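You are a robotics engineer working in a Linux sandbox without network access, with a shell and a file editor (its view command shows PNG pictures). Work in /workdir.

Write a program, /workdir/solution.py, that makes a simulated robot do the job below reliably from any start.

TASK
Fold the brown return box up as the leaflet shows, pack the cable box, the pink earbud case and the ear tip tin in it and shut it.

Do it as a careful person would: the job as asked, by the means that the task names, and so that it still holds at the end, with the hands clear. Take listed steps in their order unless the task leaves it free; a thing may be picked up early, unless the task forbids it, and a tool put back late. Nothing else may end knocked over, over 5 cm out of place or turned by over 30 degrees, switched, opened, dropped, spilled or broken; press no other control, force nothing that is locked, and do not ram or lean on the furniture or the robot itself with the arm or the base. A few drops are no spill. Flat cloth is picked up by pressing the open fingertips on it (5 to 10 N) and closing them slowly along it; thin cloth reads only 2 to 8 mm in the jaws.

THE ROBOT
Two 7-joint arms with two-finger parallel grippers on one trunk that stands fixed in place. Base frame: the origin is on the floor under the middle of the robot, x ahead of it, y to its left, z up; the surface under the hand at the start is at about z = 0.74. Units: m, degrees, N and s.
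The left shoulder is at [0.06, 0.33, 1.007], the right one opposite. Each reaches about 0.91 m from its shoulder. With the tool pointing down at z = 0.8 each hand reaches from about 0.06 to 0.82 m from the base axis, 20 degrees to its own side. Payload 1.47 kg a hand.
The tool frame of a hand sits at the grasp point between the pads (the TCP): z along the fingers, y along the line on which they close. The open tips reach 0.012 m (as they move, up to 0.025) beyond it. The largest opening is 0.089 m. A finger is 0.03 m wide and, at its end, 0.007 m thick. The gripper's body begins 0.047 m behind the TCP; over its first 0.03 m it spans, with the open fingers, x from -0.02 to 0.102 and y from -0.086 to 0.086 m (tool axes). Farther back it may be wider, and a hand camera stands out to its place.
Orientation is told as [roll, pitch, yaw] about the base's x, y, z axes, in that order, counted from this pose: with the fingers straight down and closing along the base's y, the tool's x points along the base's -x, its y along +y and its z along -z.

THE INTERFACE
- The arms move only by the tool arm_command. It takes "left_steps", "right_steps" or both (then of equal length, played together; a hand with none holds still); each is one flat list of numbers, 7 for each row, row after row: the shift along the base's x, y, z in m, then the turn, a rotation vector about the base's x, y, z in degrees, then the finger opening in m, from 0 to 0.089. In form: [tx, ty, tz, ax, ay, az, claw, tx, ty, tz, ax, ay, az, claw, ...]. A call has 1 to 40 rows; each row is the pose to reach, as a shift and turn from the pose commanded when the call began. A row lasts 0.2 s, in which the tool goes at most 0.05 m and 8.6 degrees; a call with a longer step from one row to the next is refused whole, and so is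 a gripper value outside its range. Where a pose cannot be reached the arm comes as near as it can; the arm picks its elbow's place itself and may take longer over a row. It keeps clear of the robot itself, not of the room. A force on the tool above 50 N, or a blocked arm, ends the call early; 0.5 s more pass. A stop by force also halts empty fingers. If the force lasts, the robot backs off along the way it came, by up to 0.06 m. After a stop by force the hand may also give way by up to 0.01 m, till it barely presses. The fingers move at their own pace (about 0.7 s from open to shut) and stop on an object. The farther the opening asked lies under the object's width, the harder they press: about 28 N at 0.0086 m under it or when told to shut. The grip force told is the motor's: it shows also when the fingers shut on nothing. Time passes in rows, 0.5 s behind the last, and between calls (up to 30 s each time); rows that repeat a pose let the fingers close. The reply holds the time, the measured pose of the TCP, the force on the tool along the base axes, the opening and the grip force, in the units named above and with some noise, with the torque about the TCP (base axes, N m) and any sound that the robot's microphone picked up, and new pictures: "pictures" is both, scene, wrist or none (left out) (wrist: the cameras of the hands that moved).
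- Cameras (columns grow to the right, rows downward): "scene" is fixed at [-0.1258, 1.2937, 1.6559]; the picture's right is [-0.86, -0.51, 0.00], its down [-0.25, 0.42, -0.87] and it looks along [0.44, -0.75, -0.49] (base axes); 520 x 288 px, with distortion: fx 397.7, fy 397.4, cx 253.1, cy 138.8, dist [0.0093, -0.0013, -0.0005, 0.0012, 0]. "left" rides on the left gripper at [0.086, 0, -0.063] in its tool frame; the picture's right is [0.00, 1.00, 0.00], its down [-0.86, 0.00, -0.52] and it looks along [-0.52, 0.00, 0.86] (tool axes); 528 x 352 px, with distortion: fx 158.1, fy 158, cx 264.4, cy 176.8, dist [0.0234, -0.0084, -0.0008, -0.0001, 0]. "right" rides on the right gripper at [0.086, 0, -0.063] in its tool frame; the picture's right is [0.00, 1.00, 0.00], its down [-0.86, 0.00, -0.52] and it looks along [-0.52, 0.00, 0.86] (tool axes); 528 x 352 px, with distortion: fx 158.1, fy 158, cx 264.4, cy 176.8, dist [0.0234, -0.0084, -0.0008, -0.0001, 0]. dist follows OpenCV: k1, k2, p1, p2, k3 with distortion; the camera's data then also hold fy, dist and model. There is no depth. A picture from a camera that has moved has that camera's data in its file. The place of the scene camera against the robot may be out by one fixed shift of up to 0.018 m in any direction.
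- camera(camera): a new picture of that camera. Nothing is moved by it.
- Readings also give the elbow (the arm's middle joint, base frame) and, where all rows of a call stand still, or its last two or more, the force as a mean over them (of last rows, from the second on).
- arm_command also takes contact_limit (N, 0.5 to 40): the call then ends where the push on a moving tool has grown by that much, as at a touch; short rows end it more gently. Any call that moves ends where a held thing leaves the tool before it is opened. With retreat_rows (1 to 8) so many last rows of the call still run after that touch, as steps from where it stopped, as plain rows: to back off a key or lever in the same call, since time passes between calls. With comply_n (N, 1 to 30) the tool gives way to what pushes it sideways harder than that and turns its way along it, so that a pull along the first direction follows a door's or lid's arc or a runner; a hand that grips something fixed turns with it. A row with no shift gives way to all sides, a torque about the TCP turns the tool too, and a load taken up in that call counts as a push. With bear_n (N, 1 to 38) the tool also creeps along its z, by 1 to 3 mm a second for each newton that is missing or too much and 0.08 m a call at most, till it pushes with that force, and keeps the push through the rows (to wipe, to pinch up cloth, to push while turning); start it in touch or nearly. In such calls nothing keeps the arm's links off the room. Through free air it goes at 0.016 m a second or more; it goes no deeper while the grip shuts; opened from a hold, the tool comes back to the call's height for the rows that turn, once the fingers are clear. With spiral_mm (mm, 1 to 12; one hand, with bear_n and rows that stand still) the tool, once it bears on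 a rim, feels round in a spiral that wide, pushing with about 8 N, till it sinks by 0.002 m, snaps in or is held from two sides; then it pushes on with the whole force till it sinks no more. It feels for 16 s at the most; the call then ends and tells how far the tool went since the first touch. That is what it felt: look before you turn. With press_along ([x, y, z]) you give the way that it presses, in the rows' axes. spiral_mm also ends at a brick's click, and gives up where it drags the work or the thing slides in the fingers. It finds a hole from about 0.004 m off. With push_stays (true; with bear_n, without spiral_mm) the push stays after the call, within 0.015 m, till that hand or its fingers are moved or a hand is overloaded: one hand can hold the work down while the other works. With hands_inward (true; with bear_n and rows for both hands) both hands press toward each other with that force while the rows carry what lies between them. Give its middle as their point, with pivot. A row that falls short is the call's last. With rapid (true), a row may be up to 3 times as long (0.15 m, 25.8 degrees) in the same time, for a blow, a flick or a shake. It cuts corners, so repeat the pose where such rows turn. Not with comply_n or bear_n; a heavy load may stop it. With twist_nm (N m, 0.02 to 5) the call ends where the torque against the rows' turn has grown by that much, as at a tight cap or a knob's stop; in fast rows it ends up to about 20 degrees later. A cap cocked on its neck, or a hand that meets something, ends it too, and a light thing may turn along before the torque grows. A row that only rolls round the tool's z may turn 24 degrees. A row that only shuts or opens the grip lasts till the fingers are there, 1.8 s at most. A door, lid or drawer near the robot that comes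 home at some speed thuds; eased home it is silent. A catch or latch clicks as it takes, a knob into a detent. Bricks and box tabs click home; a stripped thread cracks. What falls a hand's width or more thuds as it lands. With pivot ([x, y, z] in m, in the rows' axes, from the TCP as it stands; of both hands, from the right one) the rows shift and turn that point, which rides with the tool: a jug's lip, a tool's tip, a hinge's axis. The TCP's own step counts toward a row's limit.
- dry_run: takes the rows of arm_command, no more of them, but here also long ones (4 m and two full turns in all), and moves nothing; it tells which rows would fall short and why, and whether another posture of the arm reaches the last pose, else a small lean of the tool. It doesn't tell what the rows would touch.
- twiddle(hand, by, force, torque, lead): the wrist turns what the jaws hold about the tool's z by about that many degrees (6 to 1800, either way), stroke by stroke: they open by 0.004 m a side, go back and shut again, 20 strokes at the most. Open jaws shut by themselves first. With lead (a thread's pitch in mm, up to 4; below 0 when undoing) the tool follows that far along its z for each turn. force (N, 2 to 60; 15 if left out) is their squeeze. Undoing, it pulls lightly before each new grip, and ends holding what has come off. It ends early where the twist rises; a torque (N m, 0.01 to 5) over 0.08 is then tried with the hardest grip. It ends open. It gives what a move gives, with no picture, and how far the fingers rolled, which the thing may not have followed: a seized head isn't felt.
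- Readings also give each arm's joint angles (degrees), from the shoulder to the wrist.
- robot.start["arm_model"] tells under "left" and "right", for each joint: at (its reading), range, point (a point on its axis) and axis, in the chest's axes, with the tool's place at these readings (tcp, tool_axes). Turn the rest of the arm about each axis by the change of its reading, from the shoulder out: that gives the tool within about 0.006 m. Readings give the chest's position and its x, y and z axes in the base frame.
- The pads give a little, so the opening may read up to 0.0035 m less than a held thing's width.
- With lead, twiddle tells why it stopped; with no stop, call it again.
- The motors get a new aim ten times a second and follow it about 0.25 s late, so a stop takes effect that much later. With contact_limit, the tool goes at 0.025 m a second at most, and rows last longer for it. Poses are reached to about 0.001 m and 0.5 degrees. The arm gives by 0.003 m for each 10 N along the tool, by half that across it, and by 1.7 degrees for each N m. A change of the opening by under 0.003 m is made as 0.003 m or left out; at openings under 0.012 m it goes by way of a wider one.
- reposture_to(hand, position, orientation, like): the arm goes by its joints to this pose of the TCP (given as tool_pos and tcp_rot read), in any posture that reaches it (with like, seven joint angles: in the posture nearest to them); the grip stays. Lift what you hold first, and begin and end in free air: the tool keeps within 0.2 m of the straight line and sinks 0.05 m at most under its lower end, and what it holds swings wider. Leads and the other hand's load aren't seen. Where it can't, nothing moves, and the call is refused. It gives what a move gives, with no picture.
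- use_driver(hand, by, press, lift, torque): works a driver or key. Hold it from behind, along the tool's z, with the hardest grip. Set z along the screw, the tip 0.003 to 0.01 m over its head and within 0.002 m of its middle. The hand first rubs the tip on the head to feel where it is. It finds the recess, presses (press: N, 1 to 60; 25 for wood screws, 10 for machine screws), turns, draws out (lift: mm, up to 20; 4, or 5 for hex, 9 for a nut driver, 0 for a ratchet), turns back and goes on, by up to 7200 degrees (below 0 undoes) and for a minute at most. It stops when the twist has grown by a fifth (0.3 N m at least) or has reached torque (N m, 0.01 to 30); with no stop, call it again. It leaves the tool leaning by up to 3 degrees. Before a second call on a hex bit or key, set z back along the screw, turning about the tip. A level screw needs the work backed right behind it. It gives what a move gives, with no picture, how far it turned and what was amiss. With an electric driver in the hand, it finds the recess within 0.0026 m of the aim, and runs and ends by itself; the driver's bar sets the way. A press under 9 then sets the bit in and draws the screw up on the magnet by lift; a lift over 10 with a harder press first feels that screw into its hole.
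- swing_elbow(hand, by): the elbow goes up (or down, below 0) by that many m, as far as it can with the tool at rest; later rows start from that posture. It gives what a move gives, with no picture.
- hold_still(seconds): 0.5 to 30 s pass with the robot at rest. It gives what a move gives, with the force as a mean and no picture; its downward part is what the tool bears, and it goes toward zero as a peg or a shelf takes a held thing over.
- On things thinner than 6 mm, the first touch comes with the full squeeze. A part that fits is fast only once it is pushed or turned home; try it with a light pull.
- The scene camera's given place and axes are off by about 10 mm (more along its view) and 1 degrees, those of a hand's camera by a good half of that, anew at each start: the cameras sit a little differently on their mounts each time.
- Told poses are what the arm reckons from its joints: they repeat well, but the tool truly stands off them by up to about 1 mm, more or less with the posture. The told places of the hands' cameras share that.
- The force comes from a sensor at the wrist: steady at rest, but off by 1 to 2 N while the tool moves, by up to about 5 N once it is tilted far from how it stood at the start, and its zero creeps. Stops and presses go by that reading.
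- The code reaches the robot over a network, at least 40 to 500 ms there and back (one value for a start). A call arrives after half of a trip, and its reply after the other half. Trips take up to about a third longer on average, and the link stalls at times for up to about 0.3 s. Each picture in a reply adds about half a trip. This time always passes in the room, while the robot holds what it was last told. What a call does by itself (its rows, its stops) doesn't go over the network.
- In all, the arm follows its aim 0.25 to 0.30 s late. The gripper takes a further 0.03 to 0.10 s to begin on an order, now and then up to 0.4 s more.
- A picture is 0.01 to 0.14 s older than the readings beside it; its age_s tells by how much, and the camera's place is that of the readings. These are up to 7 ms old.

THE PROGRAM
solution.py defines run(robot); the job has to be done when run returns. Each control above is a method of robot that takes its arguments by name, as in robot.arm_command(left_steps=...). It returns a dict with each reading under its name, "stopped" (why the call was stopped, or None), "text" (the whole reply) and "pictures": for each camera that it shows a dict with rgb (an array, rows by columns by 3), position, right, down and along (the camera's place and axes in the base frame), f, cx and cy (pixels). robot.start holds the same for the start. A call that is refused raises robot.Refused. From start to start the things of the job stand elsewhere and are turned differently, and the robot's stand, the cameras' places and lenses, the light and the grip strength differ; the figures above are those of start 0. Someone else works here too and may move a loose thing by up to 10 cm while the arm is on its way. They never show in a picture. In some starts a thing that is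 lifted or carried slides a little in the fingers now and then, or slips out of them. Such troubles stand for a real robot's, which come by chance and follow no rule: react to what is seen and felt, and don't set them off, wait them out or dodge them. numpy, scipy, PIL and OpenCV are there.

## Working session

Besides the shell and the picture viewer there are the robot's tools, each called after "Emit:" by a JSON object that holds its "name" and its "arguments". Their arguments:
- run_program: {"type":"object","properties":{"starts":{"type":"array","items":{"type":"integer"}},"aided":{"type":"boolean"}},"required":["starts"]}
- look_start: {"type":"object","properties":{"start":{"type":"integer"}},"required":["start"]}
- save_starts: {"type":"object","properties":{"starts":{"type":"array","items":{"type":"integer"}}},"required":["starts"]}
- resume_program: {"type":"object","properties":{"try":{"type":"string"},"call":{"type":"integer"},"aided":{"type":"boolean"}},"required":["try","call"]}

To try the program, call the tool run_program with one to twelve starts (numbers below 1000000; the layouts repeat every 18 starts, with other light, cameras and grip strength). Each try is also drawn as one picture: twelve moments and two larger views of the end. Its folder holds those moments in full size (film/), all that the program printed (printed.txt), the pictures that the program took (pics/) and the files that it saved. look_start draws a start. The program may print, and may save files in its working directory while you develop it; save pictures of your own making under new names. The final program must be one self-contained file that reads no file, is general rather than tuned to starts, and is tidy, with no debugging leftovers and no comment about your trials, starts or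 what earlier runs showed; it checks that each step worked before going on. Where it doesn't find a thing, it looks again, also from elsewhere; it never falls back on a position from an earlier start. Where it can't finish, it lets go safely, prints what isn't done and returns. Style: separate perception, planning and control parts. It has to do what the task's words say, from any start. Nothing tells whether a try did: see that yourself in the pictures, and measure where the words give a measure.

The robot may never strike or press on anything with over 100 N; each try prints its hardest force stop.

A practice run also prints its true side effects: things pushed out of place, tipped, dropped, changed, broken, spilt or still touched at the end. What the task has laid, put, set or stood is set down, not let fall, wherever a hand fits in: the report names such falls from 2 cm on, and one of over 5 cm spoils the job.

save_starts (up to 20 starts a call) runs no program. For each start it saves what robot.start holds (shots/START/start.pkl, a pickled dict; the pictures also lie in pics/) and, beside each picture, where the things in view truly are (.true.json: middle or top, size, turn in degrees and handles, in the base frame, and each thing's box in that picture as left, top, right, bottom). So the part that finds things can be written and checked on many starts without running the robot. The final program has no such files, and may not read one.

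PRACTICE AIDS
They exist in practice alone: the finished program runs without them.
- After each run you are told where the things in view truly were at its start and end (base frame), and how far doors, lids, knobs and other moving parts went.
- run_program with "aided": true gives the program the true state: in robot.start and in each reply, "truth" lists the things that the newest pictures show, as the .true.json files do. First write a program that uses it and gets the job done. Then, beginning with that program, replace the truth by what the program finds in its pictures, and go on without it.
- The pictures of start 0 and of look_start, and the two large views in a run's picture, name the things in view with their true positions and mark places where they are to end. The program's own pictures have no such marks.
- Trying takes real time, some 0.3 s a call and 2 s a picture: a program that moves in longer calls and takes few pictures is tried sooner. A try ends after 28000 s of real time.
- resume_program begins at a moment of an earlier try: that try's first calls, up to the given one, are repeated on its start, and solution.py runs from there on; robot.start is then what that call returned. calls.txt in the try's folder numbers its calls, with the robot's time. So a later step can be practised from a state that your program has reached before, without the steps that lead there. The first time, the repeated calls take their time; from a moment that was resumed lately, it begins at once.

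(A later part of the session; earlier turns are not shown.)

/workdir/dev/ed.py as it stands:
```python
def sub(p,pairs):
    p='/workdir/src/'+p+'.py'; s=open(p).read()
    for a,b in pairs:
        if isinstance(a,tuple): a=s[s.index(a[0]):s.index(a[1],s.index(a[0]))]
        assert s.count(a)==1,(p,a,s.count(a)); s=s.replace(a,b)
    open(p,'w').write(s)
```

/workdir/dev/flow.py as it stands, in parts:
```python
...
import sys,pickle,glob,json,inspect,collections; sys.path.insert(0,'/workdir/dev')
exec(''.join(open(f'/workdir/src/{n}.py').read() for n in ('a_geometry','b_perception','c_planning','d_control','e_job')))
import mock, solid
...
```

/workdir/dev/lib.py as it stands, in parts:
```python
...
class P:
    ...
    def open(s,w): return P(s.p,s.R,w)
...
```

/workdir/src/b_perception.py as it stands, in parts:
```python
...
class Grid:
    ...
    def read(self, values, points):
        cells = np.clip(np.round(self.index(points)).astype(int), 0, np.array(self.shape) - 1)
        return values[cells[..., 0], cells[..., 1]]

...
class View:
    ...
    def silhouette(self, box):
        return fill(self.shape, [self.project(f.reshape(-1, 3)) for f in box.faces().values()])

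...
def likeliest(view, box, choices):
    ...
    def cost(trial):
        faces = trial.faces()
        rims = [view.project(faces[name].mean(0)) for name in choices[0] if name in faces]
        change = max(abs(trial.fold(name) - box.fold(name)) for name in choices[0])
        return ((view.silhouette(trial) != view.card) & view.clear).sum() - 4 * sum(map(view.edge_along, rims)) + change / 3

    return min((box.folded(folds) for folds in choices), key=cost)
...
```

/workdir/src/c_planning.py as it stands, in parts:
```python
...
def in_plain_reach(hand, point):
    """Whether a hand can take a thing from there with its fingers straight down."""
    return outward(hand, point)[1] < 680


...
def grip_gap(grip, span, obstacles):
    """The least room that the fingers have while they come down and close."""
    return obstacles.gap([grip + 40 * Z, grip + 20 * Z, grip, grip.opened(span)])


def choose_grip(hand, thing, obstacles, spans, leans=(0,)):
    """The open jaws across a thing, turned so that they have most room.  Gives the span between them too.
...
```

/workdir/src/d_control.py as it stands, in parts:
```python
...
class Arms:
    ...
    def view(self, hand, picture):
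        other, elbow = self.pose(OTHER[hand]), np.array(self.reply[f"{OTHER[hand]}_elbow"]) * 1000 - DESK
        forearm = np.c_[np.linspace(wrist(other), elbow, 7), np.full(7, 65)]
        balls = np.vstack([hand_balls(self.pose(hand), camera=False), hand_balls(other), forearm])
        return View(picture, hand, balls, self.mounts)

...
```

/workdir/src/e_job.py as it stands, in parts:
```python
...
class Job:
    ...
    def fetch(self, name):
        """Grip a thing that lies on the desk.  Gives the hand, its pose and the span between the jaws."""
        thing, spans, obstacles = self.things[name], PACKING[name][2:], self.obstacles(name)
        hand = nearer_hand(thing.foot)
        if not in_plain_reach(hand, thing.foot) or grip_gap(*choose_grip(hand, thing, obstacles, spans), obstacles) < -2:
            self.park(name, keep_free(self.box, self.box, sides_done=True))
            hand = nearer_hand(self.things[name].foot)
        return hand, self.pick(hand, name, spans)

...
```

```bash
cd /workdir && python3 - <<'E'
exec(open('dev/ed.py').read())
sub('b_perception',[("""        return ((view.silhouette(trial) != view.card) & view.clear).sum() - 4 * sum(map(view.edge_along, rims)) + change / 3
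""","""        mismatch = ((view.silhouette(trial) != view.card) & view.clear).sum()
        return mismatch - 4 * sum(map(view.edge_along, rims)) + change / 3
""")])
sub('e_job',[("""        if not in_plain_reach(hand, thing.foot) or grip_gap(*choose_grip(hand, thing, obstacles, spans), obstacles) < -2:
""","""        cramped = in_plain_reach(hand, thing.foot) and grip_gap(*choose_grip(hand, thing, obstacles, spans), obstacles) < -2
        if cramped or not in_plain_reach(hand, thing.foot):
""")])
E
cat src/c_planning.py | sed -n 250,508p
```

```text
def under_lid(angle):
    """The back of that finger under the far edge of the open lid."""
    return lid_pusher(63.6 + 163 * cos(angle), 163 * sin(angle) - np.interp(angle, [36, 45, 85], [20, 22, 34]))


def on_lid(gape, lean=33.0):
    """That fingertip on the lid, while the other finger keeps the back wall from giving way."""
    off = max(0, 6.3 * sin(lean - gape))
    u, z = 61.6 - 76 * cos(gape) + off * sin(gape), 51.5 + 76 * sin(gape) + off * cos(gape)
    return lid_pusher(u, z, lean, 86 if gape > 20 else min(86, (64 - u) / cos(lean) - 6.3))


def front_pusher(u, z, lean=33.0, x=-15.0):
    """The shut left hand, with the upper edge of its fingertips at (u, z)."""
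    return tips_at([u, 0, z], facing(0, lean, -X), x=x)


def flap_push(gape, depth):
    """That edge folds the flap down, then drives it in over the front wall until it reaches u = depth."""
    def on_flap(fold, radius):
        return front_pusher(61.6 - 113 * cos(gape) - radius * cos(fold - gape),
                            51.5 + 113 * sin(gape) - radius * sin(fold - gape))

    arc = [on_flap(35, 45)] + [on_flap(fold, 33) for fold in (45, 60, 75, 88)]
    return arc + [front_pusher(-49, 69, 27), front_pusher(depth, 68.5, 24)]


def areas(box, rectangles):
    """Outlines on the desk of rectangles (from u, to u, half width) about the box's middle line."""
    return [box.point([(u, v, 0) for u in (low, high) for v in (-half, half)]) for low, high, half in rectangles]


BLANK = ((-170, -116, 92), (-120, 222, 145), (222, 272, 86))
SIDE_WORK = ((-25, 25, 185),)
SITE_WORK = ((-170, 120, 145), (-212, -160, 25), (-110, 110, 192), (60, 280, 135), (162, 212, 172),
             (260, 310, 25))


def choose_site(desk):
    """Where to fold the box: crosswise, front wall to the left, in reach of both hands."""
    def cost(site):
        left_end = desk.room(site.point([(-170, -95, 0), (-170, 95, 0), (-212, 0, 0)])).min()
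        far_side = desk.room(site.point([(u, 187, 0) for u in (-90, 0, 90)])).min()
        flap_edge = desk.room(site.point([(274, 0, 0)]))[0]
        return (abs(site.x - 505) / 2 + abs(site.y - 25) + 10 * max(25 - left_end, 0) + 5 * max(28 - far_side, 0)
                + 5 * max(14 - flap_edge, 0))

    nearest = max(desk.front + 165, 475)
    return min((Box(nearest + dx, y, -90) for dx in range(0, 35, 5) for y in range(-50, 75, 5)), key=cost)


def choose_side_place(box, site):
    """Where to raise the left side: where the blank lies, if the hands can do it there."""
    crease = SIDES["left"]
    work = [box.pose(pose) for pose in crease.let_go() + crease.fold_over(165, 12)]
    return box if within_reach("left", work) else site.moved(-15, 0, 30)


def box_way(start, goal):
    """Places of the box on its way; it keeps off whatever stands behind its two ends."""
    def far_end(box):
        return np.vstack(areas(box, BLANK))[:, 0].max()

    limit = max(far_end(start), far_end(goal))
    shift = np.array([goal.x - start.x, goal.y - start.y, wrap(goal.yaw - start.yaw)])
    places = [start.moved(*shift * [1 - (1 - share) ** 2, 1 - (1 - share) ** 2, share])
              for share in np.linspace(0, 1, 21)]
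    return [place.moved(min(limit - far_end(place), 0), 0) for place in places]


def nearest_place(places, grip, hand_pose):
    """The place of a carried box that agrees best with where the hand is."""
    return min(places, key=lambda place: np.linalg.norm(place.pose(grip).p - hand_pose.p)
               + 2 * angle_between(place.pose(grip).axes, hand_pose.axes))


def keep_free(box, site, sides_done):
    """How far each cell of the desk lies from where the blank or a finger has yet to go."""
    outlines = areas(site, SITE_WORK)
    stops = [box, site]
    if not sides_done:
        stops.insert(1, choose_side_place(box, site))
        outlines += areas(stops[0], SIDE_WORK) + areas(stops[1], SIDE_WORK)
    for start, goal in zip(stops, stops[1:]):
        outlines += [outline for place in box_way(start, goal) for outline in areas(place, BLANK)]
    return DESK_GRID.distance(DESK_GRID.cover(outlines))


def nearer_hand(point):
    return "left" if point[1] > 0 else "right"


def in_plain_reach(hand, point):
    """Whether a hand can take a thing from there with its fingers straight down."""
    return outward(hand, point)[1] < 680


def choose_parking(hands, thing, others, desk, free):
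    """The nearest spot on the bare desk at which a thing is out of the way, and the hand that reaches it."""
    points = DESK_GRID.points
    radius = np.linalg.norm(thing.hull() - thing.foot, axis=1).max()
    shortfalls = [10 * (radius + 12 - free), radius + 32 - desk.to_unsafe, 290 - points[..., 0],
                  (90 - desk.to_clutter) / 30]
    shortfalls += [85 - np.linalg.norm(points - other.foot, axis=-1) for other in others]
    cost = np.linalg.norm(points - thing.foot, axis=-1) + 80 * sum(np.maximum(s, 0) for s in shortfalls)
    costs = []
    for hand in hands:
        distance = np.linalg.norm(points - shoulder(hand) * [1, 1, 0], axis=-1)
        costs.append(cost + 200 * np.maximum(abs(distance - 440) - 200, 0) + outward(hand, thing.foot)[1] / 2)
    which, *cell = np.unravel_index(np.argmin(costs), np.shape(costs))
    return hands[which], points[tuple(cell)]


class Obstacles:
    """The raised panels of the box, some of the things, and what else stands on the desk."""

    def __init__(self, desk, box, things):
        points = [thing.skin() for thing in things]
        for face in box.faces().values():
            rim = np.linspace(face[0], np.roll(face[0], 1, axis=0), 14).reshape(-1, 3)
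            points.append(np.linspace(rim, rim.mean(0), 6).reshape(-1, 3))
        points = np.vstack(points + [[(0, 0, 999)]])
        self.desk, self.tree = desk, cKDTree(points[points[:, 2] > 2 * CARD])

    def gap(self, poses):
        """How near a hand in these poses comes to the box and the things."""
        balls = np.vstack([hand_balls(pose) for pose in poses])
        return (self.tree.query(balls[:, :3])[0] - balls[:, 3]).min()

    def clearance(self, points):
        return self.tree.query(points)[0].min()

    def merit(self, poses):
        """The higher, the farther a hand in these poses stays from all of it."""
        balls = np.vstack([hand_balls(pose) for pose in poses])
        room = (self.desk.room(balls[:, :3]) + 0.45 * balls[:, 2] - 1.1 * balls[:, 3]).min()
        return min(self.gap(poses), 12) + min(room, 40) / 2


def wrist_strain(hand, poses):
    """Grows as the last joint leaves the middle of its range, and steeply near the ends."""
    roll = max(abs(posture(hand, pose)[6]) for pose in poses)
    return roll / 30 + max(roll - 150, 0)


def grip_on(foot, yaw, span, opening, lean=0.0):
    """The jaws across a thing that stands at foot; they may lean about the line on which they close."""
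    return tips_at(foot + (5.5 + 8 * abs(sin(lean))) * Z, facing(yaw) @ spin(Y, lean), span).opened(opening)


def grip_gap(grip, span, obstacles):
    """The least room that the fingers have while they come down and close."""
    return obstacles.gap([grip + 40 * Z, grip + 20 * Z, grip, grip.opened(span)])


def choose_grip(hand, thing, obstacles, spans, leans=(0,)):
    """The open jaws across a thing, turned so that they have most room.  Gives the span between them too.

    Of the spans and leans that are allowed, the later ones are taken only if they are much better."""
    def turns(span):
        return range(0, 360, 30) if thing.round else (0, 180) if span == thing.width else (90, 270)

    def merit(option):
        grip, span, lean = option
        gap = grip_gap(grip, span, obstacles)
        return (obstacles.merit([grip, grip + 40 * Z]) + (grip.opening - span) / 2 * (gap > 2) + 5 * min(gap, 0)
                - wrist_strain(hand, [grip]) - max(stretch(hand, grip + 170 * Z) - 690, 0)
                - 0.7 * abs(lean) - 12 * (span != spans[0]))

    foot = thing.foot + max(thing.height - 30, 0) * Z
    return max(((grip_on(foot, thing.yaw + turn, span, span + play, lean), span, lean)
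                for span in spans for turn in turns(span) for lean in leans for play in (22, 10)), key=merit)[:2]


def choose_touch(hand, thing, box, obstacles):
    """Shut fingers on top of a thing that lies at the tray."""
    return max((tips_at(thing.foot + thing.height * Z, facing(box.yaw + turn)) for turn in range(0, 360, 90)),
               key=lambda pose: obstacles.merit([pose]) - wrist_strain(hand, [pose]))


def choose_tilt(hand, block, grip, box, obstacles):
    """How to set a thing that stands on edge down in the tray: tilted so far that it falls flat when let go."""
    def option(v, turn, way):
        foot = box.point([-22 * way, v, CARD])
        upright = grip.turned(spin(Z, box.yaw + turn - block.yaw), block.foot) + (foot - block.foot)
        pose = upright.turned(spin(box.axes[:, 1], 35 * way), foot)
        room = obstacles.clearance(box.point([(u, v, 15) for u in (0, 15)]))
        return pose, min(room, 45) + obstacles.merit([pose]) - wrist_strain(hand, [pose])

    return max((option(v, turn, way) for v in range(-55, 56, 11) for turn in (90, 270) for way in (1, -1)),
               key=lambda choice: choice[1])[0]


def overhead(box, point):
    """A pose in the box's axes from which the hand's camera looks straight down on a point."""
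    u, v, _ = box.local(point)
    return hover(u, v - 86, -90, 170)


def held_thing(thing, pose, span):
    """The thing where it is between the jaws of a hand."""
    x, y, _ = pose.p + finger_reach(span) * pose.axes[:, 2]
    return thing.at(x, y, pose.yaw() + 90 * (span != thing.width))


CARRY_HEIGHT = 32.0


def way_across(hand, grip, there, obstacles):
    """Straight from one place on the desk to another, as low as the box allows."""
    for height in (CARRY_HEIGHT, 80, 170):
        way = [grip + height * Z, there + height * Z]
        if obstacles.gap([row[hand] for row in cut_into_rows({hand: way}, 20, 30)]) > 18:
            break
    return way + [there + CARRY_HEIGHT * Z]


# For each thing: its place in the tray (u, v), where it lies lengthwise along u, and the span to grip it by.
PACKING = {CABLE_BOX.name: (4, 54, CABLE_BOX.length), EARBUD_CASE.name: (4, -3, EARBUD_CASE.width),
           TIN.name: (2, -54, TIN.width)}


def lies_packed(thing, box):
    """Whether a thing lies in the tray and leaves room for the wings and the flap."""
    u, v, _ = box.local(thing.hull()).T
    return u.min() > -45 and u.max() < 58 and abs(v).max() < 81


def way_into_tray(hand, thing, grip, span, box, obstacles):
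    """Low over the desk and round the raised lid, then over the rim to the thing's place.

    Gives the way and the pose in which the thing stands on the tray's floor."""
    slot_u, slot_v, _ = PACKING[thing.name]
    slots = [box.pose(grip_on(np.array([slot_u, slot_v, CARD]), yaw, span, grip.opening))
             for yaw in ((90, -90) if span == thing.length else (0, 180))]
    u, v, _ = box.local(thing.foot)
    routes = [[(u, v), (np.clip(u, -110, 0), np.clip(v, -140, 140))]]
    if box.has_in_tray(thing.foot):
        routes = [[(u, v)]]
    elif u > 20:
        routes = [[(u, v), (u, side * lane), (50, side * lane), (10, side * 140)]
                  for side in (1, -1) for lane in (160, 180, 200, 220)]

    def way(route, slot, turn_at):
        stops = [replace(grip if k <= turn_at else slot, p=box.point([*spot, grip.p[2] + CARRY_HEIGHT]))
                 for k, spot in enumerate(route)]
        turn = transit(hand, stops[turn_at], replace(stops[turn_at], axes=slot.axes), 0)
        over = slot + 58 * Z
        return stops[:turn_at] + turn + stops[turn_at + 1:] + [replace(over, p=np.r_[stops[-1].p[:2], over.p[2]]), over]

    def merit(option):
        poses = [row[hand] for row in cut_into_rows({hand: option[0]}, 30, 30)]
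        overhang = max(obstacles.desk.front + 35 - min(pose.p[0] for pose in poses), 0)
        overreach = max(max(stretch(hand, pose) for pose in poses) - 675, 0)
        return obstacles.merit(poses) - overhang / 4 - overreach - len(poses) / 4 - wrist_strain(hand, poses)

    return max(((way(route, slot, turn_at), slot) for route in routes for slot in slots
                for turn_at in {0, len(route) - 1}), key=merit)
```

```bash
cd /workdir && cat src/d_control.py && sed -n 1,60p src/a_geometry.py
```

```text
# ======================================================================================
# Control: poses in, calls to the robot out
# ======================================================================================

class Arms:
    """Moves the hands along lists of poses, and tells what they feel and see."""

    def __init__(self, robot):
        self.robot, self.reply = robot, robot.start
        self.aim = {hand: self.pose(hand) for hand in HANDS}
        self.adrift = set()
        self.mounts = {hand: np.zeros(6) for hand in HANDS}
        self.clicks = 0

    def pose(self, hand):
        turn = Rotation.from_euler("xyz", self.reply[f"{hand}_tcp_rot"], degrees=True).as_matrix()
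        return Pose(np.array(self.reply[f"{hand}_tool_pos"]) * 1000 - DESK, turn @ FINGERS_DOWN,
                    self.reply[f"{hand}_opening"] * 1000)

    def force(self, hand):
        return np.array(self.reply[f"{hand}_force"])

    def grips(self, hand, width, tolerance):
        return abs(self.pose(hand).opening - width) < tolerance and self.reply[f"{hand}_grasp_force"] > 4

    def view(self, hand, picture):
        other, elbow = self.pose(OTHER[hand]), np.array(self.reply[f"{OTHER[hand]}_elbow"]) * 1000 - DESK
        forearm = np.c_[np.linspace(wrist(other), elbow, 7), np.full(7, 65)]
        balls = np.vstack([hand_balls(self.pose(hand), camera=False), hand_balls(other), forearm])
        return View(picture, hand, balls, self.mounts)

    def look(self, hand):
        return self.view(hand, self.robot.camera(camera=hand)["pictures"][hand])

    def move(self, paths, pace=40.0, turn=8.0, rest=1, carrying=False, **options):
        """Play paths for one or both hands.  Gives False if a touch that was asked for ended them."""
        rows = cut_into_rows({hand: [self.aim[hand], *path] for hand, path in paths.items()}, pace, turn)
        rows += rows[-1:] * rest
        while rows:
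            count = next((k for k, row in enumerate(rows) if k == 40 or any(
                angle_between(self.aim[hand].axes, pose.axes) > 170 for hand, pose in row.items())), len(rows))
            stopped = self._send(rows[:count], options)
            if not stopped:
                rows = rows[count:]
            elif "held thing left" in stopped and not carrying:
                row = re.search(r"stopped in row (\d+)", self.reply["text"])
                rows = rows[max(int(row.group(1)) - 1, 1) if row else count:]
            elif "as much as was asked" in stopped:
                return False
            else:
                raise Trouble(stopped)
        return True

    def _send(self, rows, options):
        steps = {}
        for hand in rows[0]:
            aim = self.aim[hand]
            steps[f"{hand}_steps"] = [float(number) for row in rows for number in (
                *(row[hand].p - aim.p) / 1000,
                *Rotation.from_matrix(row[hand].axes @ aim.axes.T).as_rotvec(degrees=True),
                np.clip(row[hand].opening, 0, WIDE) / 1000)]
        self._call(self.robot.arm_command, **steps, **options)
        text, stopped = self.reply["text"], self.reply["stopped"]
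        self.clicks += sum(line.count("click") for line in re.findall(r"heard:.*", text))
        for hand, goal in rows[-1].items():
            self.aim[hand] = goal
            short = f"{hand} hand out of reach" in text
            if stopped or short or "bear_n" in options:
                self._take_over(hand)
                self.adrift.add(hand)
            if short and not stopped and np.linalg.norm(self.pose(hand).p - goal.p) > 12:
                stopped = f"the {hand} hand cannot reach there"
        return stopped

    def _call(self, control, **arguments):
        try:
            self.reply = control(**arguments)
        except self.robot.Refused as refusal:
            raise Trouble(f"refused: {refusal}") from None

    def _take_over(self, hand):
        self.aim[hand] = self.pose(hand).opened(self.aim[hand].opening)

    def travel(self, hand, goal, height=165.0):
        """Through free air to a pose in free air."""
        start = self.aim[hand]
        if np.linalg.norm(goal.p - start.p) < 25 and angle_between(start.axes, goal.axes) < 10:
            height = 0
        self.move({hand: transit(hand, start, goal, height)}, rest=2 if hand in self.adrift else 1)
        if hand in self.adrift:
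            self.adrift.remove(hand)
            self._take_over(hand)
            self.move({hand: [goal]})

    def twisted(self, hand):
        """Whether the upper arm or the forearm has rolled so far that a joint may soon be at its end."""
        angles = self.reply[f"{hand}_joint angles"]
        return abs(angles[0]) > 110 or abs(angles[2]) > 72 or abs(angles[4]) > 105

    def unwind(self, hand, pose):
        """Go to a pose with the elbow up and the last joint in the middle of its range."""
        angles = Rotation.from_matrix(pose.axes @ FINGERS_DOWN).as_euler("xyz", degrees=True)
        self._call(self.robot.reposture_to, hand=hand, position=((pose.p + DESK) / 1000).tolist(),
                   orientation=angles.tolist(), like=posture(hand, pose))
        self.wait(0.5)
        self._take_over(hand)
        self.adrift.discard(hand)

    def wait(self, seconds):
        self._call(self.robot.hold_still, seconds=seconds)

    def press(self, hand, pose, force=32.0):
        """Bear down at a pose and keep bearing, slanted so that the arm's give does not drag."""
        way, distance = outward(hand, pose.p)
        down = -unit(way * np.interp(distance, [300, 600], [0.6, 0.42]) + Z)
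        if not self.move({hand: [pose - 2 * down]}, pace=5, contact_limit=8.0):
            raise Trouble("the hand met something on its way down")
        self.move({hand: [self.aim[hand]]}, rest=7, bear_n=float(-down[2] * force), push_stays=True,
                  press_along=down.tolist())
        if self.force(hand)[2] < force / 2 or self.pose(hand).p[2] > pose.p[2] + 2:
            raise Trouble("the hand does not bear on the card")

    def feel_desk(self, hand, pose):
        """How far above a pose the fingertips meet something."""
        self.move({hand: [pose + 15 * Z, pose + 4 * Z]}, pace=25)
        self.move({hand: [pose - 4 * Z]}, pace=0.6, contact_limit=1.5, rest=0)
        return self.pose(hand).p[2] - pose.p[2]

    def feel_top(self, hand, pose):
        """Come down gently toward a pose; gives the height at which the fingertips meet something."""
        if self.move({hand: [pose - 3 * Z]}, pace=2, rest=0, contact_limit=2.0):
            raise Trouble("the fingertips met nothing")
        return self.pose(hand).p[2] - finger_reach(0)

    def make_up(self, hand, share):
        """Aim on by a share of what the arm has given under its load."""
        aim = self.aim[hand]
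        self.move({hand: [aim + share * (aim.p - self.pose(hand).p)]}, pace=3)

    def squeeze(self, hand, opening):
        self.move({hand: [self.aim[hand].opened(opening)]}, rest=2)

    def let_go(self, hand):
        """If the jaws hold something, lower it until it is borne, and open them."""
        pose = self.pose(hand)
        if pose.opening > 1.5 and self.reply[f"{hand}_grasp_force"] > 4:
            self.move({hand: [self.aim[hand] - max(pose.p[2] - 28, 1) * Z]}, pace=4, contact_limit=3.0)
            self.squeeze(hand, pose.opening + 14)

    def set_down(self, hand, pose, depth=8.0):
        """Lower what the hand holds until it stands; gives how far above the pose that was."""
        if self.move({hand: [pose + 12 * Z]}, pace=15, rest=0, carrying=True, contact_limit=5.0):
            self.move({hand: [pose - depth * Z]}, pace=2, rest=0, carrying=True, contact_limit=3.0)
        return self.pose(hand).p[2] - pose.p[2]
"""Fold the return box as the leaflet shows, pack three things in it and shut it.

Lengths are in mm and angles in degrees.  Places are in the base axes with z = 0 on the desk,
or in the box's own axes: u from the front wall to the lid, v to the left of that, z up.
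The file has five parts: geometry, perception, planning, control and the job itself.
"""
import re
from dataclasses import dataclass, field, replace
from functools import partial

import cv2
import numpy as np
from scipy.optimize import least_squares
from scipy.spatial import cKDTree
from scipy.spatial.transform import Rotation


# ======================================================================================
# Geometry: poses, the hands, the box and the things to pack
# ======================================================================================

DESK = np.array([0.0, 0.0, 740.0])
X, Y, Z = np.eye(3)
FINGERS_DOWN = np.diag([-1.0, 1.0, -1.0])
HANDS = ("left", "right")
SIGN = {"left": 1, "right": -1}
OTHER = {"left": "right", "right": "left"}
WIDE = 89.0


class Trouble(Exception):
    """A step did not work."""


def sin(angle):
    return np.sin(np.radians(angle))


def cos(angle):
    return np.cos(np.radians(angle))


def wrap(angle, middle=0.0, period=360.0):
    return (angle - middle + period / 2) % period - period / 2 + middle


def unit(vector):
    return np.asarray(vector, float) / np.linalg.norm(vector)


def spin(axis, angle):
    return Rotation.from_rotvec(unit(axis) * angle, degrees=True).as_matrix()


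def angle_between(first, second):
    return np.degrees(Rotation.from_matrix(second @ first.T).magnitude())


def facing(yaw, lean=0.0, toward=X):
    """Tool axes at this yaw, with the top of the tool leaning toward a level direction."""
```

```bash
cd /workdir && python3 - <<'E'
exec(open('dev/ed.py').read())
sub('e_job',[("""        cramped = in_plain_reach(hand, thing.foot) and grip_gap(*choose_grip(hand, thing, obstacles, spans), obstacles) < -2
        if cramped or not in_plain_reach(hand, thing.foot):
""","""        room = grip_gap(*choose_grip(hand, thing, obstacles, spans), obstacles)
        if room < -2 or not in_plain_reach(hand, thing.foot):
""")])
E
awk 'length>120{print FILENAME": "FNR": "length}' src/[a-e]*.py; python3 -m pyflakes src/a_geometry.py >/dev/null 2>&1; python3 build.py final && (python3 -m pyflakes solution.py 2>&1 | head); timeout 500 python3 dev/flow.py 0 5 11 2>&1 | tail -8; python3 build.py final; rm -rf src_065; cp -r src src_065; md5sum solution.py
```

```text
python3.13: No module named pyflakes
fold the left wing       gap 9 (11, curl_edge)  max 687 (0, r)  min 408 (0, l) x 430 0 box 15 (0, l, press) roll 108 (11, r, fold_panel)
fold the right wing      gap 30 (11, curl_edge)  max 596 (0, r)  min 300 (11, r) x 309 11 box 70 (0, r, curl_edge) roll 118 (11, r, curl_edge)
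fold the flap            gap 12 (11, curl_edge)  max 505 (0, r)  min 376 (11, r) x 380 11 box 39 (0, r, curl_edge) roll 107 (11, r, travel)
raise the back wall      gap 86 (11, travel)  max 643 (0, r)  min 408 (0, l) x 430 0 box -9 (0, r, swing_tray) roll 45 (11, l, travel)
pack the cable box       gap 130 (11, travel)  max 689 (0, r)  min 211 (11, r) x 270 11 box 3 (0, r, squeeze) roll -62 (5, r, put)
pack the earbud case     gap 95 (11, travel)  max 622 (0, r)  min 274 (11, l) x 278 11 box 29 (5, l, put) roll 67 (11, l, travel)
pack the ear tip tin     gap 123 (11, travel)  max 690 (0, r)  min 215 (11, r) x 270 11 box 9 (11, r, put) roll 50 (11, r, put)
shut the lid             gap 29 (0, shut_lid)  max 638 (0, l)  min 408 (0, l) x 430 0 box -34 (0, r, shut_lid) roll 119 (11, l, shut_lid)
966c709a234ae82b8f321ac6471ce621  solution.py
```

Emit:
{"name": "run_program", "arguments": {"starts": [1008,1009,1010,1011,1012,1013,1014,1015,1016,1017,1018,1019], "aided": false}}

```text
start 1008: the program ran to its end; ended at 892 s after 365 calls; force stops 0; side effects: none; picture: runs/065_start1008/film.png
truly, at the start (base frame, m): brown return box middle [0.584, 0.054, 0.741], turned -83.0 degrees; cable box middle [0.682, -0.189, 0.749], turned -42.0 degrees; brown return box inside top [0.585, 0.054, 0.743], turned -83.0 degrees; pink earbud case middle [0.472, 0.31, 0.751], turned 129.0 degrees; ear tip tin middle [0.434, -0.07, 0.748], turned -87.0 degrees; brown return box right front ear middle [0.51, -0.071, 0.741], turned to 0.0 degrees (shut 90.0, open 0.0); brown return box left front ear middle [0.483, 0.16, 0.741], turned to -0.0 degrees (shut 90.0, open 0.0); brown return box right side middle [0.597, -0.062, 0.741], turned to 0.0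 degrees (shut 90.0, open 0.0); brown return box inner wall middle [0.441, 0.038, 0.741], turned to -0.0 degrees (shut 90.0, open 0.0); brown return box wall top middle [0.469, 0.041, 0.741], turned to -0.0 degrees (shut 90.0, open 0.0); brown return box left side middle [0.57, 0.17, 0.741], turned to 0.0 degrees (shut 90.0, open 0.0); brown return box front wall middle [0.497, 0.044, 0.741], turned to -0.0 degrees (shut 90.0, open 0.0); green lead middle [0.469, 0.434, 0.742]; brown return box right back ear middle [0.682, -0.052, 0.742], turned to 0.0 degrees (shut 90.0, open 0.0); brown return box left back ear middle [0.656, 0.18, 0.741], turned to 0.0 degrees (shut 90.0, open 0.0); green narrow plug middle [0.579, 0.408, 0.744], turned -90.0 degrees
truly, at the end (base frame, m): brown return box inside top [0.51, 0.023, 0.743], turned 180.0 degrees; green lead middle [0.469, 0.434, 0.742]; green narrow plug middle [0.579, 0.408, 0.744], turned -90.0 degrees; green wide plug middle [0.58, 0.46, 0.744], turned -90.0 degrees; brown return box wall top middle [0.51, 0.083, 0.792], turned to 84.7 degrees (shut 90.0, open 0.0); brown return box back wall middle [0.51, -0.038, 0.767], turned to 87.5 degrees (shut 90.0, open 0.0); brown return box front wall middle [0.51, 0.087, 0.767], turned to 89.5 degrees (shut 90.0, open 0.0); brown return box inner wall middle [0.51, 0.079, 0.768], turned to 94.4 degrees (shut 90.0, open 0.0); blue lead middle [0.47, 0.552, 0.742]; blue narrow plug middle [0.579, 0.526, 0.744], turned -90.0 degrees; brown return box lid middle [0.51, 0.018, 0.791], turned to 92.6 degrees (shut 90.0, open 0.0); brown return box right side middle [0.42, 0.025, 0.767], turned to 91.4 degrees (shut 90.0, open 0.0); repaired phone middle [0.751, 0.402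, 0.783], turned -90.0 degrees; brown return box left lid wing middle [0.596, 0.02, 0.773], turned to 95.0 degrees (shut 90.0, open 0.0); brown return box left side middle [0.601, 0.025, 0.767], turned to 91.3 degrees (shut 90.0, open 0.0); duster middle [0.583, -0.566, 0.761], its own corners [[0.541, -0.483, 0.751], [0.58, -0.535, 0.741], [0.683, -0.622, 0.754], [0.547, -0.492, 0.762]], 21% lying open
truly, parts that move: brown return box right front ear turns from 90 (shut) to 0 (open) degrees: 0 at the start, -70.6 to 158.7 on the way, 89.6 at the end; brown return box left front ear turns from 90 (shut) to 0 (open) degrees: -0 at the start, -71.2 to 159.2 on the way, 89.6 at the end; brown return box right side turns from 90 (shut) to 0 (open) degrees: 0 at the start, 0 to 158.2 on the way, 91.4 at the end; brown return box inner wall turns from 90 (shut) to 0 (open) degrees: -0 at the start, -0 to 109.1 on the way, 94.4 at the end; brown return box wall top turns from 90 (shut) to 0 (open) degrees: -0 at the start, -0 to 98.7 on the way, 84.7 at the end; brown return box left side turns from 90 (shut) to 0 (open) degrees: 0 at the start, 0 to 158.6 on the way, 91.3 at the end; brown return box front wall turns from 90 (shut) to 0 (open) degrees: -0 at the start, -0.1 to 90.6 on the way, 89.5 at the end; brown return box right back ear turns from 90 (shut) to 0 (open) degrees: 0 at the start, -70.6 to 160.5 on the way, 89.5 at the end
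raise the right side: the jaws missed the cable box

start 1009: the program ran to its end; ended at 818 s after 350 calls; force stops 0; side effects: none; picture: runs/065_start1009/film.png
truly, at the start (base frame, m): brown return box middle [0.571, 0.039, 0.741], turned -89.0 degrees; cable box middle [0.683, -0.181, 0.749], turned 53.0 degrees; brown return box inside top [0.573, 0.039, 0.743], turned -89.0 degrees; pink earbud case middle [0.429, 0.234, 0.751], turned -5.0 degrees; ear tip tin middle [0.561, -0.183, 0.748], turned -35.0 degrees; brown return box right front ear middle [0.485, -0.079, 0.741], turned to -0.0 degrees (shut 90.0, open 0.0); brown return box left front ear middle [0.482, 0.154, 0.741], turned to -0.0 degrees (shut 90.0, open 0.0); brown return box right side middle [0.573, -0.078, 0.741], turned to 0.0 degrees (shut 90.0, open 0.0); brown return box inner wall middle [0.428, 0.037, 0.741], turned to -0.0 degrees (shut 90.0, open 0.0); brown return box wall top middle [0.456, 0.038, 0.741], turned to -0.0 degrees (shut 90.0, open 0.0); brown return box front wall middle [0.484, 0.038, 0.741], turned to -0.0 degrees (shut 90.0, open 0.0); brown return box left side middle [0.57, 0.156, 0.741], turned to 0.0 degrees (shut 90.0, open 0.0); brown return box right back ear middle [0.659, -0.077, 0.741], turned to 0.0 degrees (shut 90.0, open 0.0); brown return box left back ear middle [0.656, 0.156, 0.741], turned to 0.0 degrees (shut 90.0, open 0.0); brown return box back wall middle [0.658, 0.04, 0.741], turned to -0.0 degrees (shut 90.0, open 0.0); green lead middle [0.469, 0.434, 0.742]
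truly, at the end (base frame, m): brown return box inside top [0.511, 0.025, 0.743], turned -178.0 degrees; green lead middle [0.469, 0.434, 0.742]; green narrow plug middle [0.579, 0.408, 0.744], turned -90.0 degrees; green wide plug middle [0.58, 0.46, 0.744], turned -90.0 degrees; brown return box wall top middle [0.509, 0.085, 0.792], turned to 83.5 degrees (shut 90.0, open 0.0); brown return box back wall middle [0.513, -0.036, 0.767], turned to 87.5 degrees (shut 90.0, open 0.0); brown return box front wall middle [0.509, 0.088, 0.767], turned to 89.5 degrees (shut 90.0, open 0.0); brown return box inner wall middle [0.509, 0.081, 0.768], turned to 95.6 degrees (shut 90.0, open 0.0); brown return box lid flap middle [0.509, 0.077, 0.77], turned to 86.9 degrees (shut 90.0, open 0.0); blue lead middle [0.47, 0.552, 0.742]; brown return box lid middle [0.511, 0.019, 0.791], turned to 92.7 degrees (shut 90.0, open 0.0); brown return box right side middle [0.42, 0.024, 0.767], turned to 91.4 degrees (shut 90.0, open 0.0); repaired phone middle [0.751, 0.402, 0.783], turned -90.0 degrees; brown return box left lid wing middle [0.597, 0.025, 0.773], turned to 94.5 degrees (shut 90.0, open 0.0); brown return box left side middle [0.602, 0.029, 0.767], turned to 91.4 degrees (shut 90.0, open 0.0); duster middle [0.583, -0.566, 0.761], its own corners [[0.541, -0.483, 0.751], [0.58, -0.535, 0.741], [0.683, -0.622, 0.754], [0.547, -0.492, 0.762]], 21% lying open
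truly, parts that move: brown return box right front ear turns from 90 (shut) to 0 (open) degrees: -0 at the start, -70.5 to 158.9 on the way, 89.6 at the end; brown return box left front ear turns from 90 (shut) to 0 (open) degrees: -0 at the start, -71.9 to 158.6 on the way, 89.6 at the end; brown return box right side turns from 90 (shut) to 0 (open) degrees: 0 at the start, 0 to 158.4 on the way, 91.4 at the end; brown return box inner wall turns from 90 (shut) to 0 (open) degrees: -0 at the start, -0 to 108.7 on the way, 95.6 at the end; brown return box wall top turns from 90 (shut) to 0 (open) degrees: -0 at the start, -0 to 98.6 on the way, 83.5 at the end; brown return box front wall turns from 90 (shut) to 0 (open) degrees: -0 at the start, -0.1 to 90.5 on the way, 89.5 at the end; brown return box left side turns from 90 (shut) to 0 (open) degrees: 0 at the start, 0 to 158.8 on the way, 91.4 at the end; brown return box right back ear turns from 90 (shut) to 0 (open) degrees: 0 at the start, -70.4 to 161 on the way, 89.5 at the end

start 1010: the program ran to its end; ended at 814 s after 340 calls; force stops 0; side effects: none; picture: runs/065_start1010/film.png
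truly, at the start (base frame, m): brown return box middle [0.428, -0.032, 0.741], turned -98.0 degrees; cable box middle [0.369, -0.221, 0.749], turned -45.0 degrees; brown return box inside top [0.429, -0.032, 0.743], turned -98.0 degrees; pink earbud case middle [0.276, 0.256, 0.751], turned 116.0 degrees; ear tip tin middle [0.256, -0.192, 0.748], turned -156.0 degrees; brown return box left side middle [0.443, 0.084, 0.741], turned to 0.0 degrees (shut 90.0, open 0.0); brown return box left back ear middle [0.529, 0.072, 0.741], turned to 0.0 degrees (shut 90.0, open 0.0); brown return box left front ear middle [0.357, 0.095, 0.741], turned to -0.0 degrees (shut 90.0, open 0.0); brown return box left lid wing middle [0.611, 0.049, 0.741], turned to 0.0 degrees (shut 90.0, open 0.0); brown return box back wall middle [0.514, -0.044, 0.741], turned to -0.0 degrees (shut 90.0, open 0.0); repaired phone middle [0.601, 0.402, 0.783], turned -90.0 degrees; brown return box front wall middle [0.342, -0.02, 0.741], turned to -0.0 degrees (shut 90.0, open 0.0); brown return box right side middle [0.412, -0.147, 0.741], turned to 0.0 degrees (shut 90.0, open 0.0); brown return box lid middle [0.594, -0.055, 0.741], turned to -0.0 degrees (shut 90.0, open 0.0); brown return box right back ear middle [0.497, -0.159, 0.741], turned to 0.0 degrees (shut 90.0, open 0.0); brown return box wall top middle [0.314, -0.016, 0.741], turned to -0.0 degrees (shut 90.0, open 0.0)
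truly, at the end (base frame, m): brown return box inside top [0.483, 0.024, 0.743], turned 180.0 degrees; green narrow plug middle [0.429, 0.408, 0.744], turned -90.0 degrees; green wide plug middle [0.43, 0.46, 0.744], turned -90.0 degrees; repaired phone middle [0.601, 0.402, 0.783], turned -90.0 degrees; green lead middle [0.319, 0.434, 0.742]; brown return box wall top middle [0.483, 0.084, 0.792], turned to 84.1 degrees (shut 90.0, open 0.0); blue narrow plug middle [0.429, 0.526, 0.744], turned -90.0 degrees; brown return box back wall middle [0.483, -0.037, 0.767], turned to 87.5 degrees (shut 90.0, open 0.0); brown return box front wall middle [0.483, 0.088, 0.767], turned to 89.5 degrees (shut 90.0, open 0.0); brown return box inner wall middle [0.483, 0.08, 0.768], turned to 95.1 degrees (shut 90.0, open 0.0); brown return box lid flap middle [0.483, 0.076, 0.769], turned to 86.4 degrees (shut 90.0, open 0.0); brown return box lid middle [0.483, 0.019, 0.791], turned to 93.4 degrees (shut 90.0, open 0.0); blue lead middle [0.32, 0.552, 0.742]; blue wide plug middle [0.43, 0.578, 0.744], turned -90.0 degrees; brown return box right side middle [0.392, 0.026, 0.767], turned to 91.3 degrees (shut 90.0, open 0.0); repaired phone middle [0.601, 0.57, 0.783], turned -90.0 degrees
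truly, parts that move: brown return box left side turns from 90 (shut) to 0 (open) degrees: 0 at the start, 0 to 158.6 on the way, 91.4 at the end; brown return box left back ear turns from 90 (shut) to 0 (open) degrees: 0 at the start, -71.4 to 159.9 on the way, 89.5 at the end; brown return box left front ear turns from 90 (shut) to 0 (open) degrees: -0 at the start, -71.4 to 159.1 on the way, 89.6 at the end; brown return box left lid wing turns from 90 (shut) to 0 (open) degrees: 0 at the start, 0 to 162.3 on the way, 94.6 at the end; brown return box back wall turns from 90 (shut) to 0 (open) degrees: -0 at the start, -1.4 to 90.6 on the way, 87.5 at the end; brown return box front wall turns from 90 (shut) to 0 (open) degrees: -0 at the start, -0.1 to 90.6 on the way, 89.5 at the end; brown return box right side turns from 90 (shut) to 0 (open) degrees: 0 at the start, 0 to 159.2 on the way, 91.3 at the end; brown return box lid turns from 90 (shut) to 0 (open) degrees: -0 at the start, -0.5 to 93.4 on the way, 93.4 at the end

start 1011: the program ran to its end; ended at 836 s after 364 calls; force stops 0; side effects: none; picture: runs/065_start1011/film.png
truly, at the start (base frame, m): brown return box middle [0.371, -0.061, 0.741], turned -98.0 degrees; cable box middle [0.463, -0.267, 0.749], turned 150.0 degrees; brown return box inside top [0.372, -0.061, 0.743], turned -98.0 degrees; pink earbud case middle [0.326, 0.202, 0.751], turned 140.0 degrees; ear tip tin middle [0.357, -0.26, 0.748], turned 70.0 degrees; brown return box left back ear middle [0.472, 0.042, 0.741], turned to 0.0 degrees (shut 90.0, open 0.0); brown return box left side middle [0.387, 0.054, 0.741], turned to 0.0 degrees (shut 90.0, open 0.0); brown return box left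 lid wing middle [0.555, 0.019, 0.741], turned to 0.0 degrees (shut 90.0, open 0.0); brown return box back wall middle [0.457, -0.073, 0.741], turned to -0.0 degrees (shut 90.0, open 0.0); brown return box lid middle [0.537, -0.085, 0.741], turned to -0.0 degrees (shut 90.0, open 0.0); brown return box left front ear middle [0.301, 0.067, 0.741], turned to -0.0 degrees (shut 90.0, open 0.0); brown return box front wall middle [0.285, -0.049, 0.741], turned to -0.0 degrees (shut 90.0, open 0.0); brown return box lid flap middle [0.613, -0.096, 0.741], turned to -0.0 degrees (shut 90.0, open 0.0); brown return box wall top middle [0.257, -0.045, 0.741], turned to -0.0 degrees (shut 90.0, open 0.0); brown return box right back ear middle [0.44, -0.189, 0.741], turned to 0.0 degrees (shut 90.0, open 0.0); brown return box right lid wing middle [0.525, -0.19, 0.741], turned to 0.0 degrees (shut 90.0, open 0.0)
truly, at the end (base frame, m): brown return box inside top [0.501, 0.028, 0.743], turned 180.0 degrees; green narrow plug middle [0.479, 0.308, 0.744], turned -90.0 degrees; green wide plug middle [0.48, 0.36, 0.744], turned -90.0 degrees; green lead middle [0.369, 0.334, 0.742]; blue narrow plug middle [0.479, 0.426, 0.744], turned -90.0 degrees; blue lead middle [0.37, 0.452, 0.742]; blue wide plug middle [0.48, 0.478, 0.744], turned -90.0 degrees; repaired phone middle [0.651, 0.302, 0.783], turned -90.0 degrees; repaired phone middle [0.651, 0.386, 0.783], turned -90.0 degrees; brown return box wall top middle [0.502, 0.088, 0.792], turned to 85.0 degrees (shut 90.0, open 0.0); brown return box back wall middle [0.501, -0.033, 0.767], turned to 87.6 degrees (shut 90.0, open 0.0); brown return box front wall middle [0.502, 0.091, 0.767], turned to 89.4 degrees (shut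 90.0, open 0.0); brown return box inner wall middle [0.502, 0.084, 0.767], turned to 94.2 degrees (shut 90.0, open 0.0); brown return box lid middle [0.501, 0.023, 0.79], turned to 93.7 degrees (shut 90.0, open 0.0); brown return box right side middle [0.41, 0.03, 0.767], turned to 91.4 degrees (shut 90.0, open 0.0); brown return box left lid wing middle [0.587, 0.024, 0.772], turned to 94.5 degrees (shut 90.0, open 0.0)
truly, parts that move: brown return box left back ear turns from 90 (shut) to 0 (open) degrees: 0 at the start, -71.4 to 159.2 on the way, 89.5 at the end; brown return box left side turns from 90 (shut) to 0 (open) degrees: 0 at the start, 0 to 158.6 on the way, 91.3 at the end; brown return box left lid wing turns from 90 (shut) to 0 (open) degrees: 0 at the start, 0 to 162.4 on the way, 94.5 at the end; brown return box back wall turns from 90 (shut) to 0 (open) degrees: -0 at the start, -1.2 to 90.6 on the way, 87.6 at the end; brown return box lid turns from 90 (shut) to 0 (open) degrees: -0 at the start, -0.4 to 93.7 on the way, 93.7 at the end; brown return box left front ear turns from 90 (shut) to 0 (open) degrees: -0 at the start, -71.4 to 158.9 on the way, 89.6 at the end; brown return box front wall turns from 90 (shut) to 0 (open) degrees: -0 at the start, -0.1 to 90.5 on the way, 89.4 at the end; brown return box lid flap turns from 90 (shut) to 0 (open) degrees: -0 at the start, -0 to 107.9 on the way, 86 at the end

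start 1012: the program ran to its end; ended at 997 s after 385 calls; force stops 0; side effects: none; picture: runs/065_start1012/film.png
truly, at the start (base frame, m): brown return box middle [0.539, -0.29, 0.741], turned 173.0 degrees; cable box middle [0.299, -0.355, 0.749], turned -95.0 degrees; brown return box inside top [0.539, -0.292, 0.743], turned 173.0 degrees; pink earbud case middle [0.302, -0.034, 0.751], turned 0.0 degrees; ear tip tin middle [0.35, -0.214, 0.748], turned 44.0 degrees; brown return box right lid wing middle [0.414, -0.448, 0.741], turned to 0.0 degrees (shut 90.0, open 0.0); brown return box lid flap middle [0.51, -0.534, 0.741], turned to -0.0 degrees (shut 90.0, open 0.0); brown return box lid middle [0.519, -0.457, 0.741], turned to -0.0 degrees (shut 90.0, open 0.0); brown return box right front ear middle [0.434, -0.189, 0.741], turned to -0.0 degrees (shut 90.0, open 0.0); brown return box right back ear middle [0.413, -0.362, 0.741], turned to 0.0 degrees (shut 90.0, open 0.0); brown return box back wall middle [0.529, -0.376, 0.741], turned to -0.0 degrees (shut 90.0, open 0.0); brown return box inner wall middle [0.556, -0.148, 0.741], turned to 0.0 degrees (shut 90.0, open 0.0); brown return box wall top middle [0.553, -0.176, 0.741], turned to 0.0 degrees (shut 90.0, open 0.0); brown return box left lid wing middle [0.623, -0.472, 0.741], turned to 0.0 degrees (shut 90.0, open 0.0); duster middle [0.433, -0.716, 0.761], its own corners [[0.391, -0.634, 0.751], [0.43, -0.685, 0.741], [0.533, -0.773, 0.754], [0.397, -0.642, 0.762]], 21% lying open; brown return box front wall middle [0.549, -0.204, 0.741], turned to -0.0 degrees (shut 90.0, open 0.0)
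truly, at the end (base frame, m): brown return box inside top [0.477, -0.002, 0.743], turned 178.0 degrees; green wide plug middle [0.43, 0.31, 0.744], turned -90.0 degrees; green narrow plug middle [0.429, 0.258, 0.744], turned -90.0 degrees; blue narrow plug middle [0.429, 0.376, 0.744], turned -90.0 degrees; green lead middle [0.319, 0.284, 0.742]; repaired phone middle [0.601, 0.252, 0.783], turned -90.0 degrees; repaired phone middle [0.601, 0.336, 0.783], turned -90.0 degrees; blue wide plug middle [0.43, 0.428, 0.744], turned -90.0 degrees; blue lead middle [0.32, 0.402, 0.742]; repaired phone middle [0.601, 0.42, 0.783], turned -90.0 degrees; brown return box wall top middle [0.478, 0.058, 0.792], turned to 83.3 degrees (shut 90.0, open 0.0); brown return box back wall middle [0.475, -0.063, 0.767], turned to 87.5 degrees (shut 90.0, open 0.0); brown return box front wall middle [0.479, 0.062, 0.767], turned to 89.5 degrees (shut 90.0, open 0.0); brown return box inner wall middle [0.478, 0.055, 0.768], turned to 95.8 degrees (shut 90.0, open 0.0); brown return box lid middle [0.476, -0.007, 0.791], turned to 92.9 degrees (shut 90.0, open 0.0); brown return box right side middle [0.386, 0.003, 0.767], turned to 91.4 degrees (shut 90.0, open 0.0)
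truly, parts that move: brown return box right lid wing turns from 90 (shut) to 0 (open) degrees: 0 at the start, 0 to 162.5 on the way, 95.4 at the end; brown return box lid flap turns from 90 (shut) to 0 (open) degrees: -0 at the start, -0 to 106 on the way, 86.8 at the end; brown return box lid turns from 90 (shut) to 0 (open) degrees: -0 at the start, -0.1 to 92.9 on the way, 92.9 at the end; brown return box right front ear turns from 90 (shut) to 0 (open) degrees: -0 at the start, -74.4 to 157.8 on the way, 89.6 at the end; brown return box right back ear turns from 90 (shut) to 0 (open) degrees: 0 at the start, -74.3 to 159.8 on the way, 89.5 at the end; brown return box back wall turns from 90 (shut) to 0 (open) degrees: -0 at the start, -1.3 to 90.5 on the way, 87.5 at the end; brown return box inner wall turns from 90 (shut) to 0 (open) degrees: 0 at the start, 0 to 109.6 on the way, 95.8 at the end; brown return box wall top turns from 90 (shut) to 0 (open) degrees: 0 at the start, 0 to 98.6 on the way, 83.3 at the end
raise the right side: a finger met something beside the earbud case

start 1013: the program ran to its end; ended at 847 s after 339 calls; force stops 0; side effects: none; picture: runs/065_start1013/film.png
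truly, at the start (base frame, m): brown return box middle [0.447, -0.126, 0.741], turned -57.0 degrees; cable box middle [0.445, -0.36, 0.749], turned -34.0 degrees; brown return box inside top [0.448, -0.125, 0.743], turned -57.0 degrees; pink earbud case middle [0.405, 0.154, 0.751], turned -12.0 degrees; ear tip tin middle [0.581, -0.331, 0.748], turned 22.0 degrees; brown return box left back ear middle [0.457, 0.019, 0.741], turned to 0.0 degrees (shut 90.0, open 0.0); brown return box left side middle [0.384, -0.028, 0.741], turned to 0.0 degrees (shut 90.0, open 0.0); brown return box left lid wing middle [0.534, 0.055, 0.741], turned to 0.0 degrees (shut 90.0, open 0.0); brown return box back wall middle [0.52, -0.079, 0.741], turned to -0.0 degrees (shut 90.0, open 0.0); brown return box lid middle [0.589, -0.035, 0.741], turned to -0.0 degrees (shut 90.0, open 0.0); brown return box right front ear middle [0.436, -0.271, 0.741], turned to -0.0 degrees (shut 90.0, open 0.0); brown return box left front ear middle [0.31, -0.075, 0.741], turned to -0.0 degrees (shut 90.0, open 0.0); brown return box lid flap middle [0.653, 0.006, 0.741], turned to 0.0 degrees (shut 90.0, open 0.0); brown return box front wall middle [0.374, -0.173, 0.741], turned to -0.0 degrees (shut 90.0, open 0.0); brown return box right side middle [0.51, -0.224, 0.741], turned to -0.0 degrees (shut 90.0, open 0.0); brown return box right back ear middle [0.582, -0.178, 0.741], turned to 0.0 degrees (shut 90.0, open 0.0)
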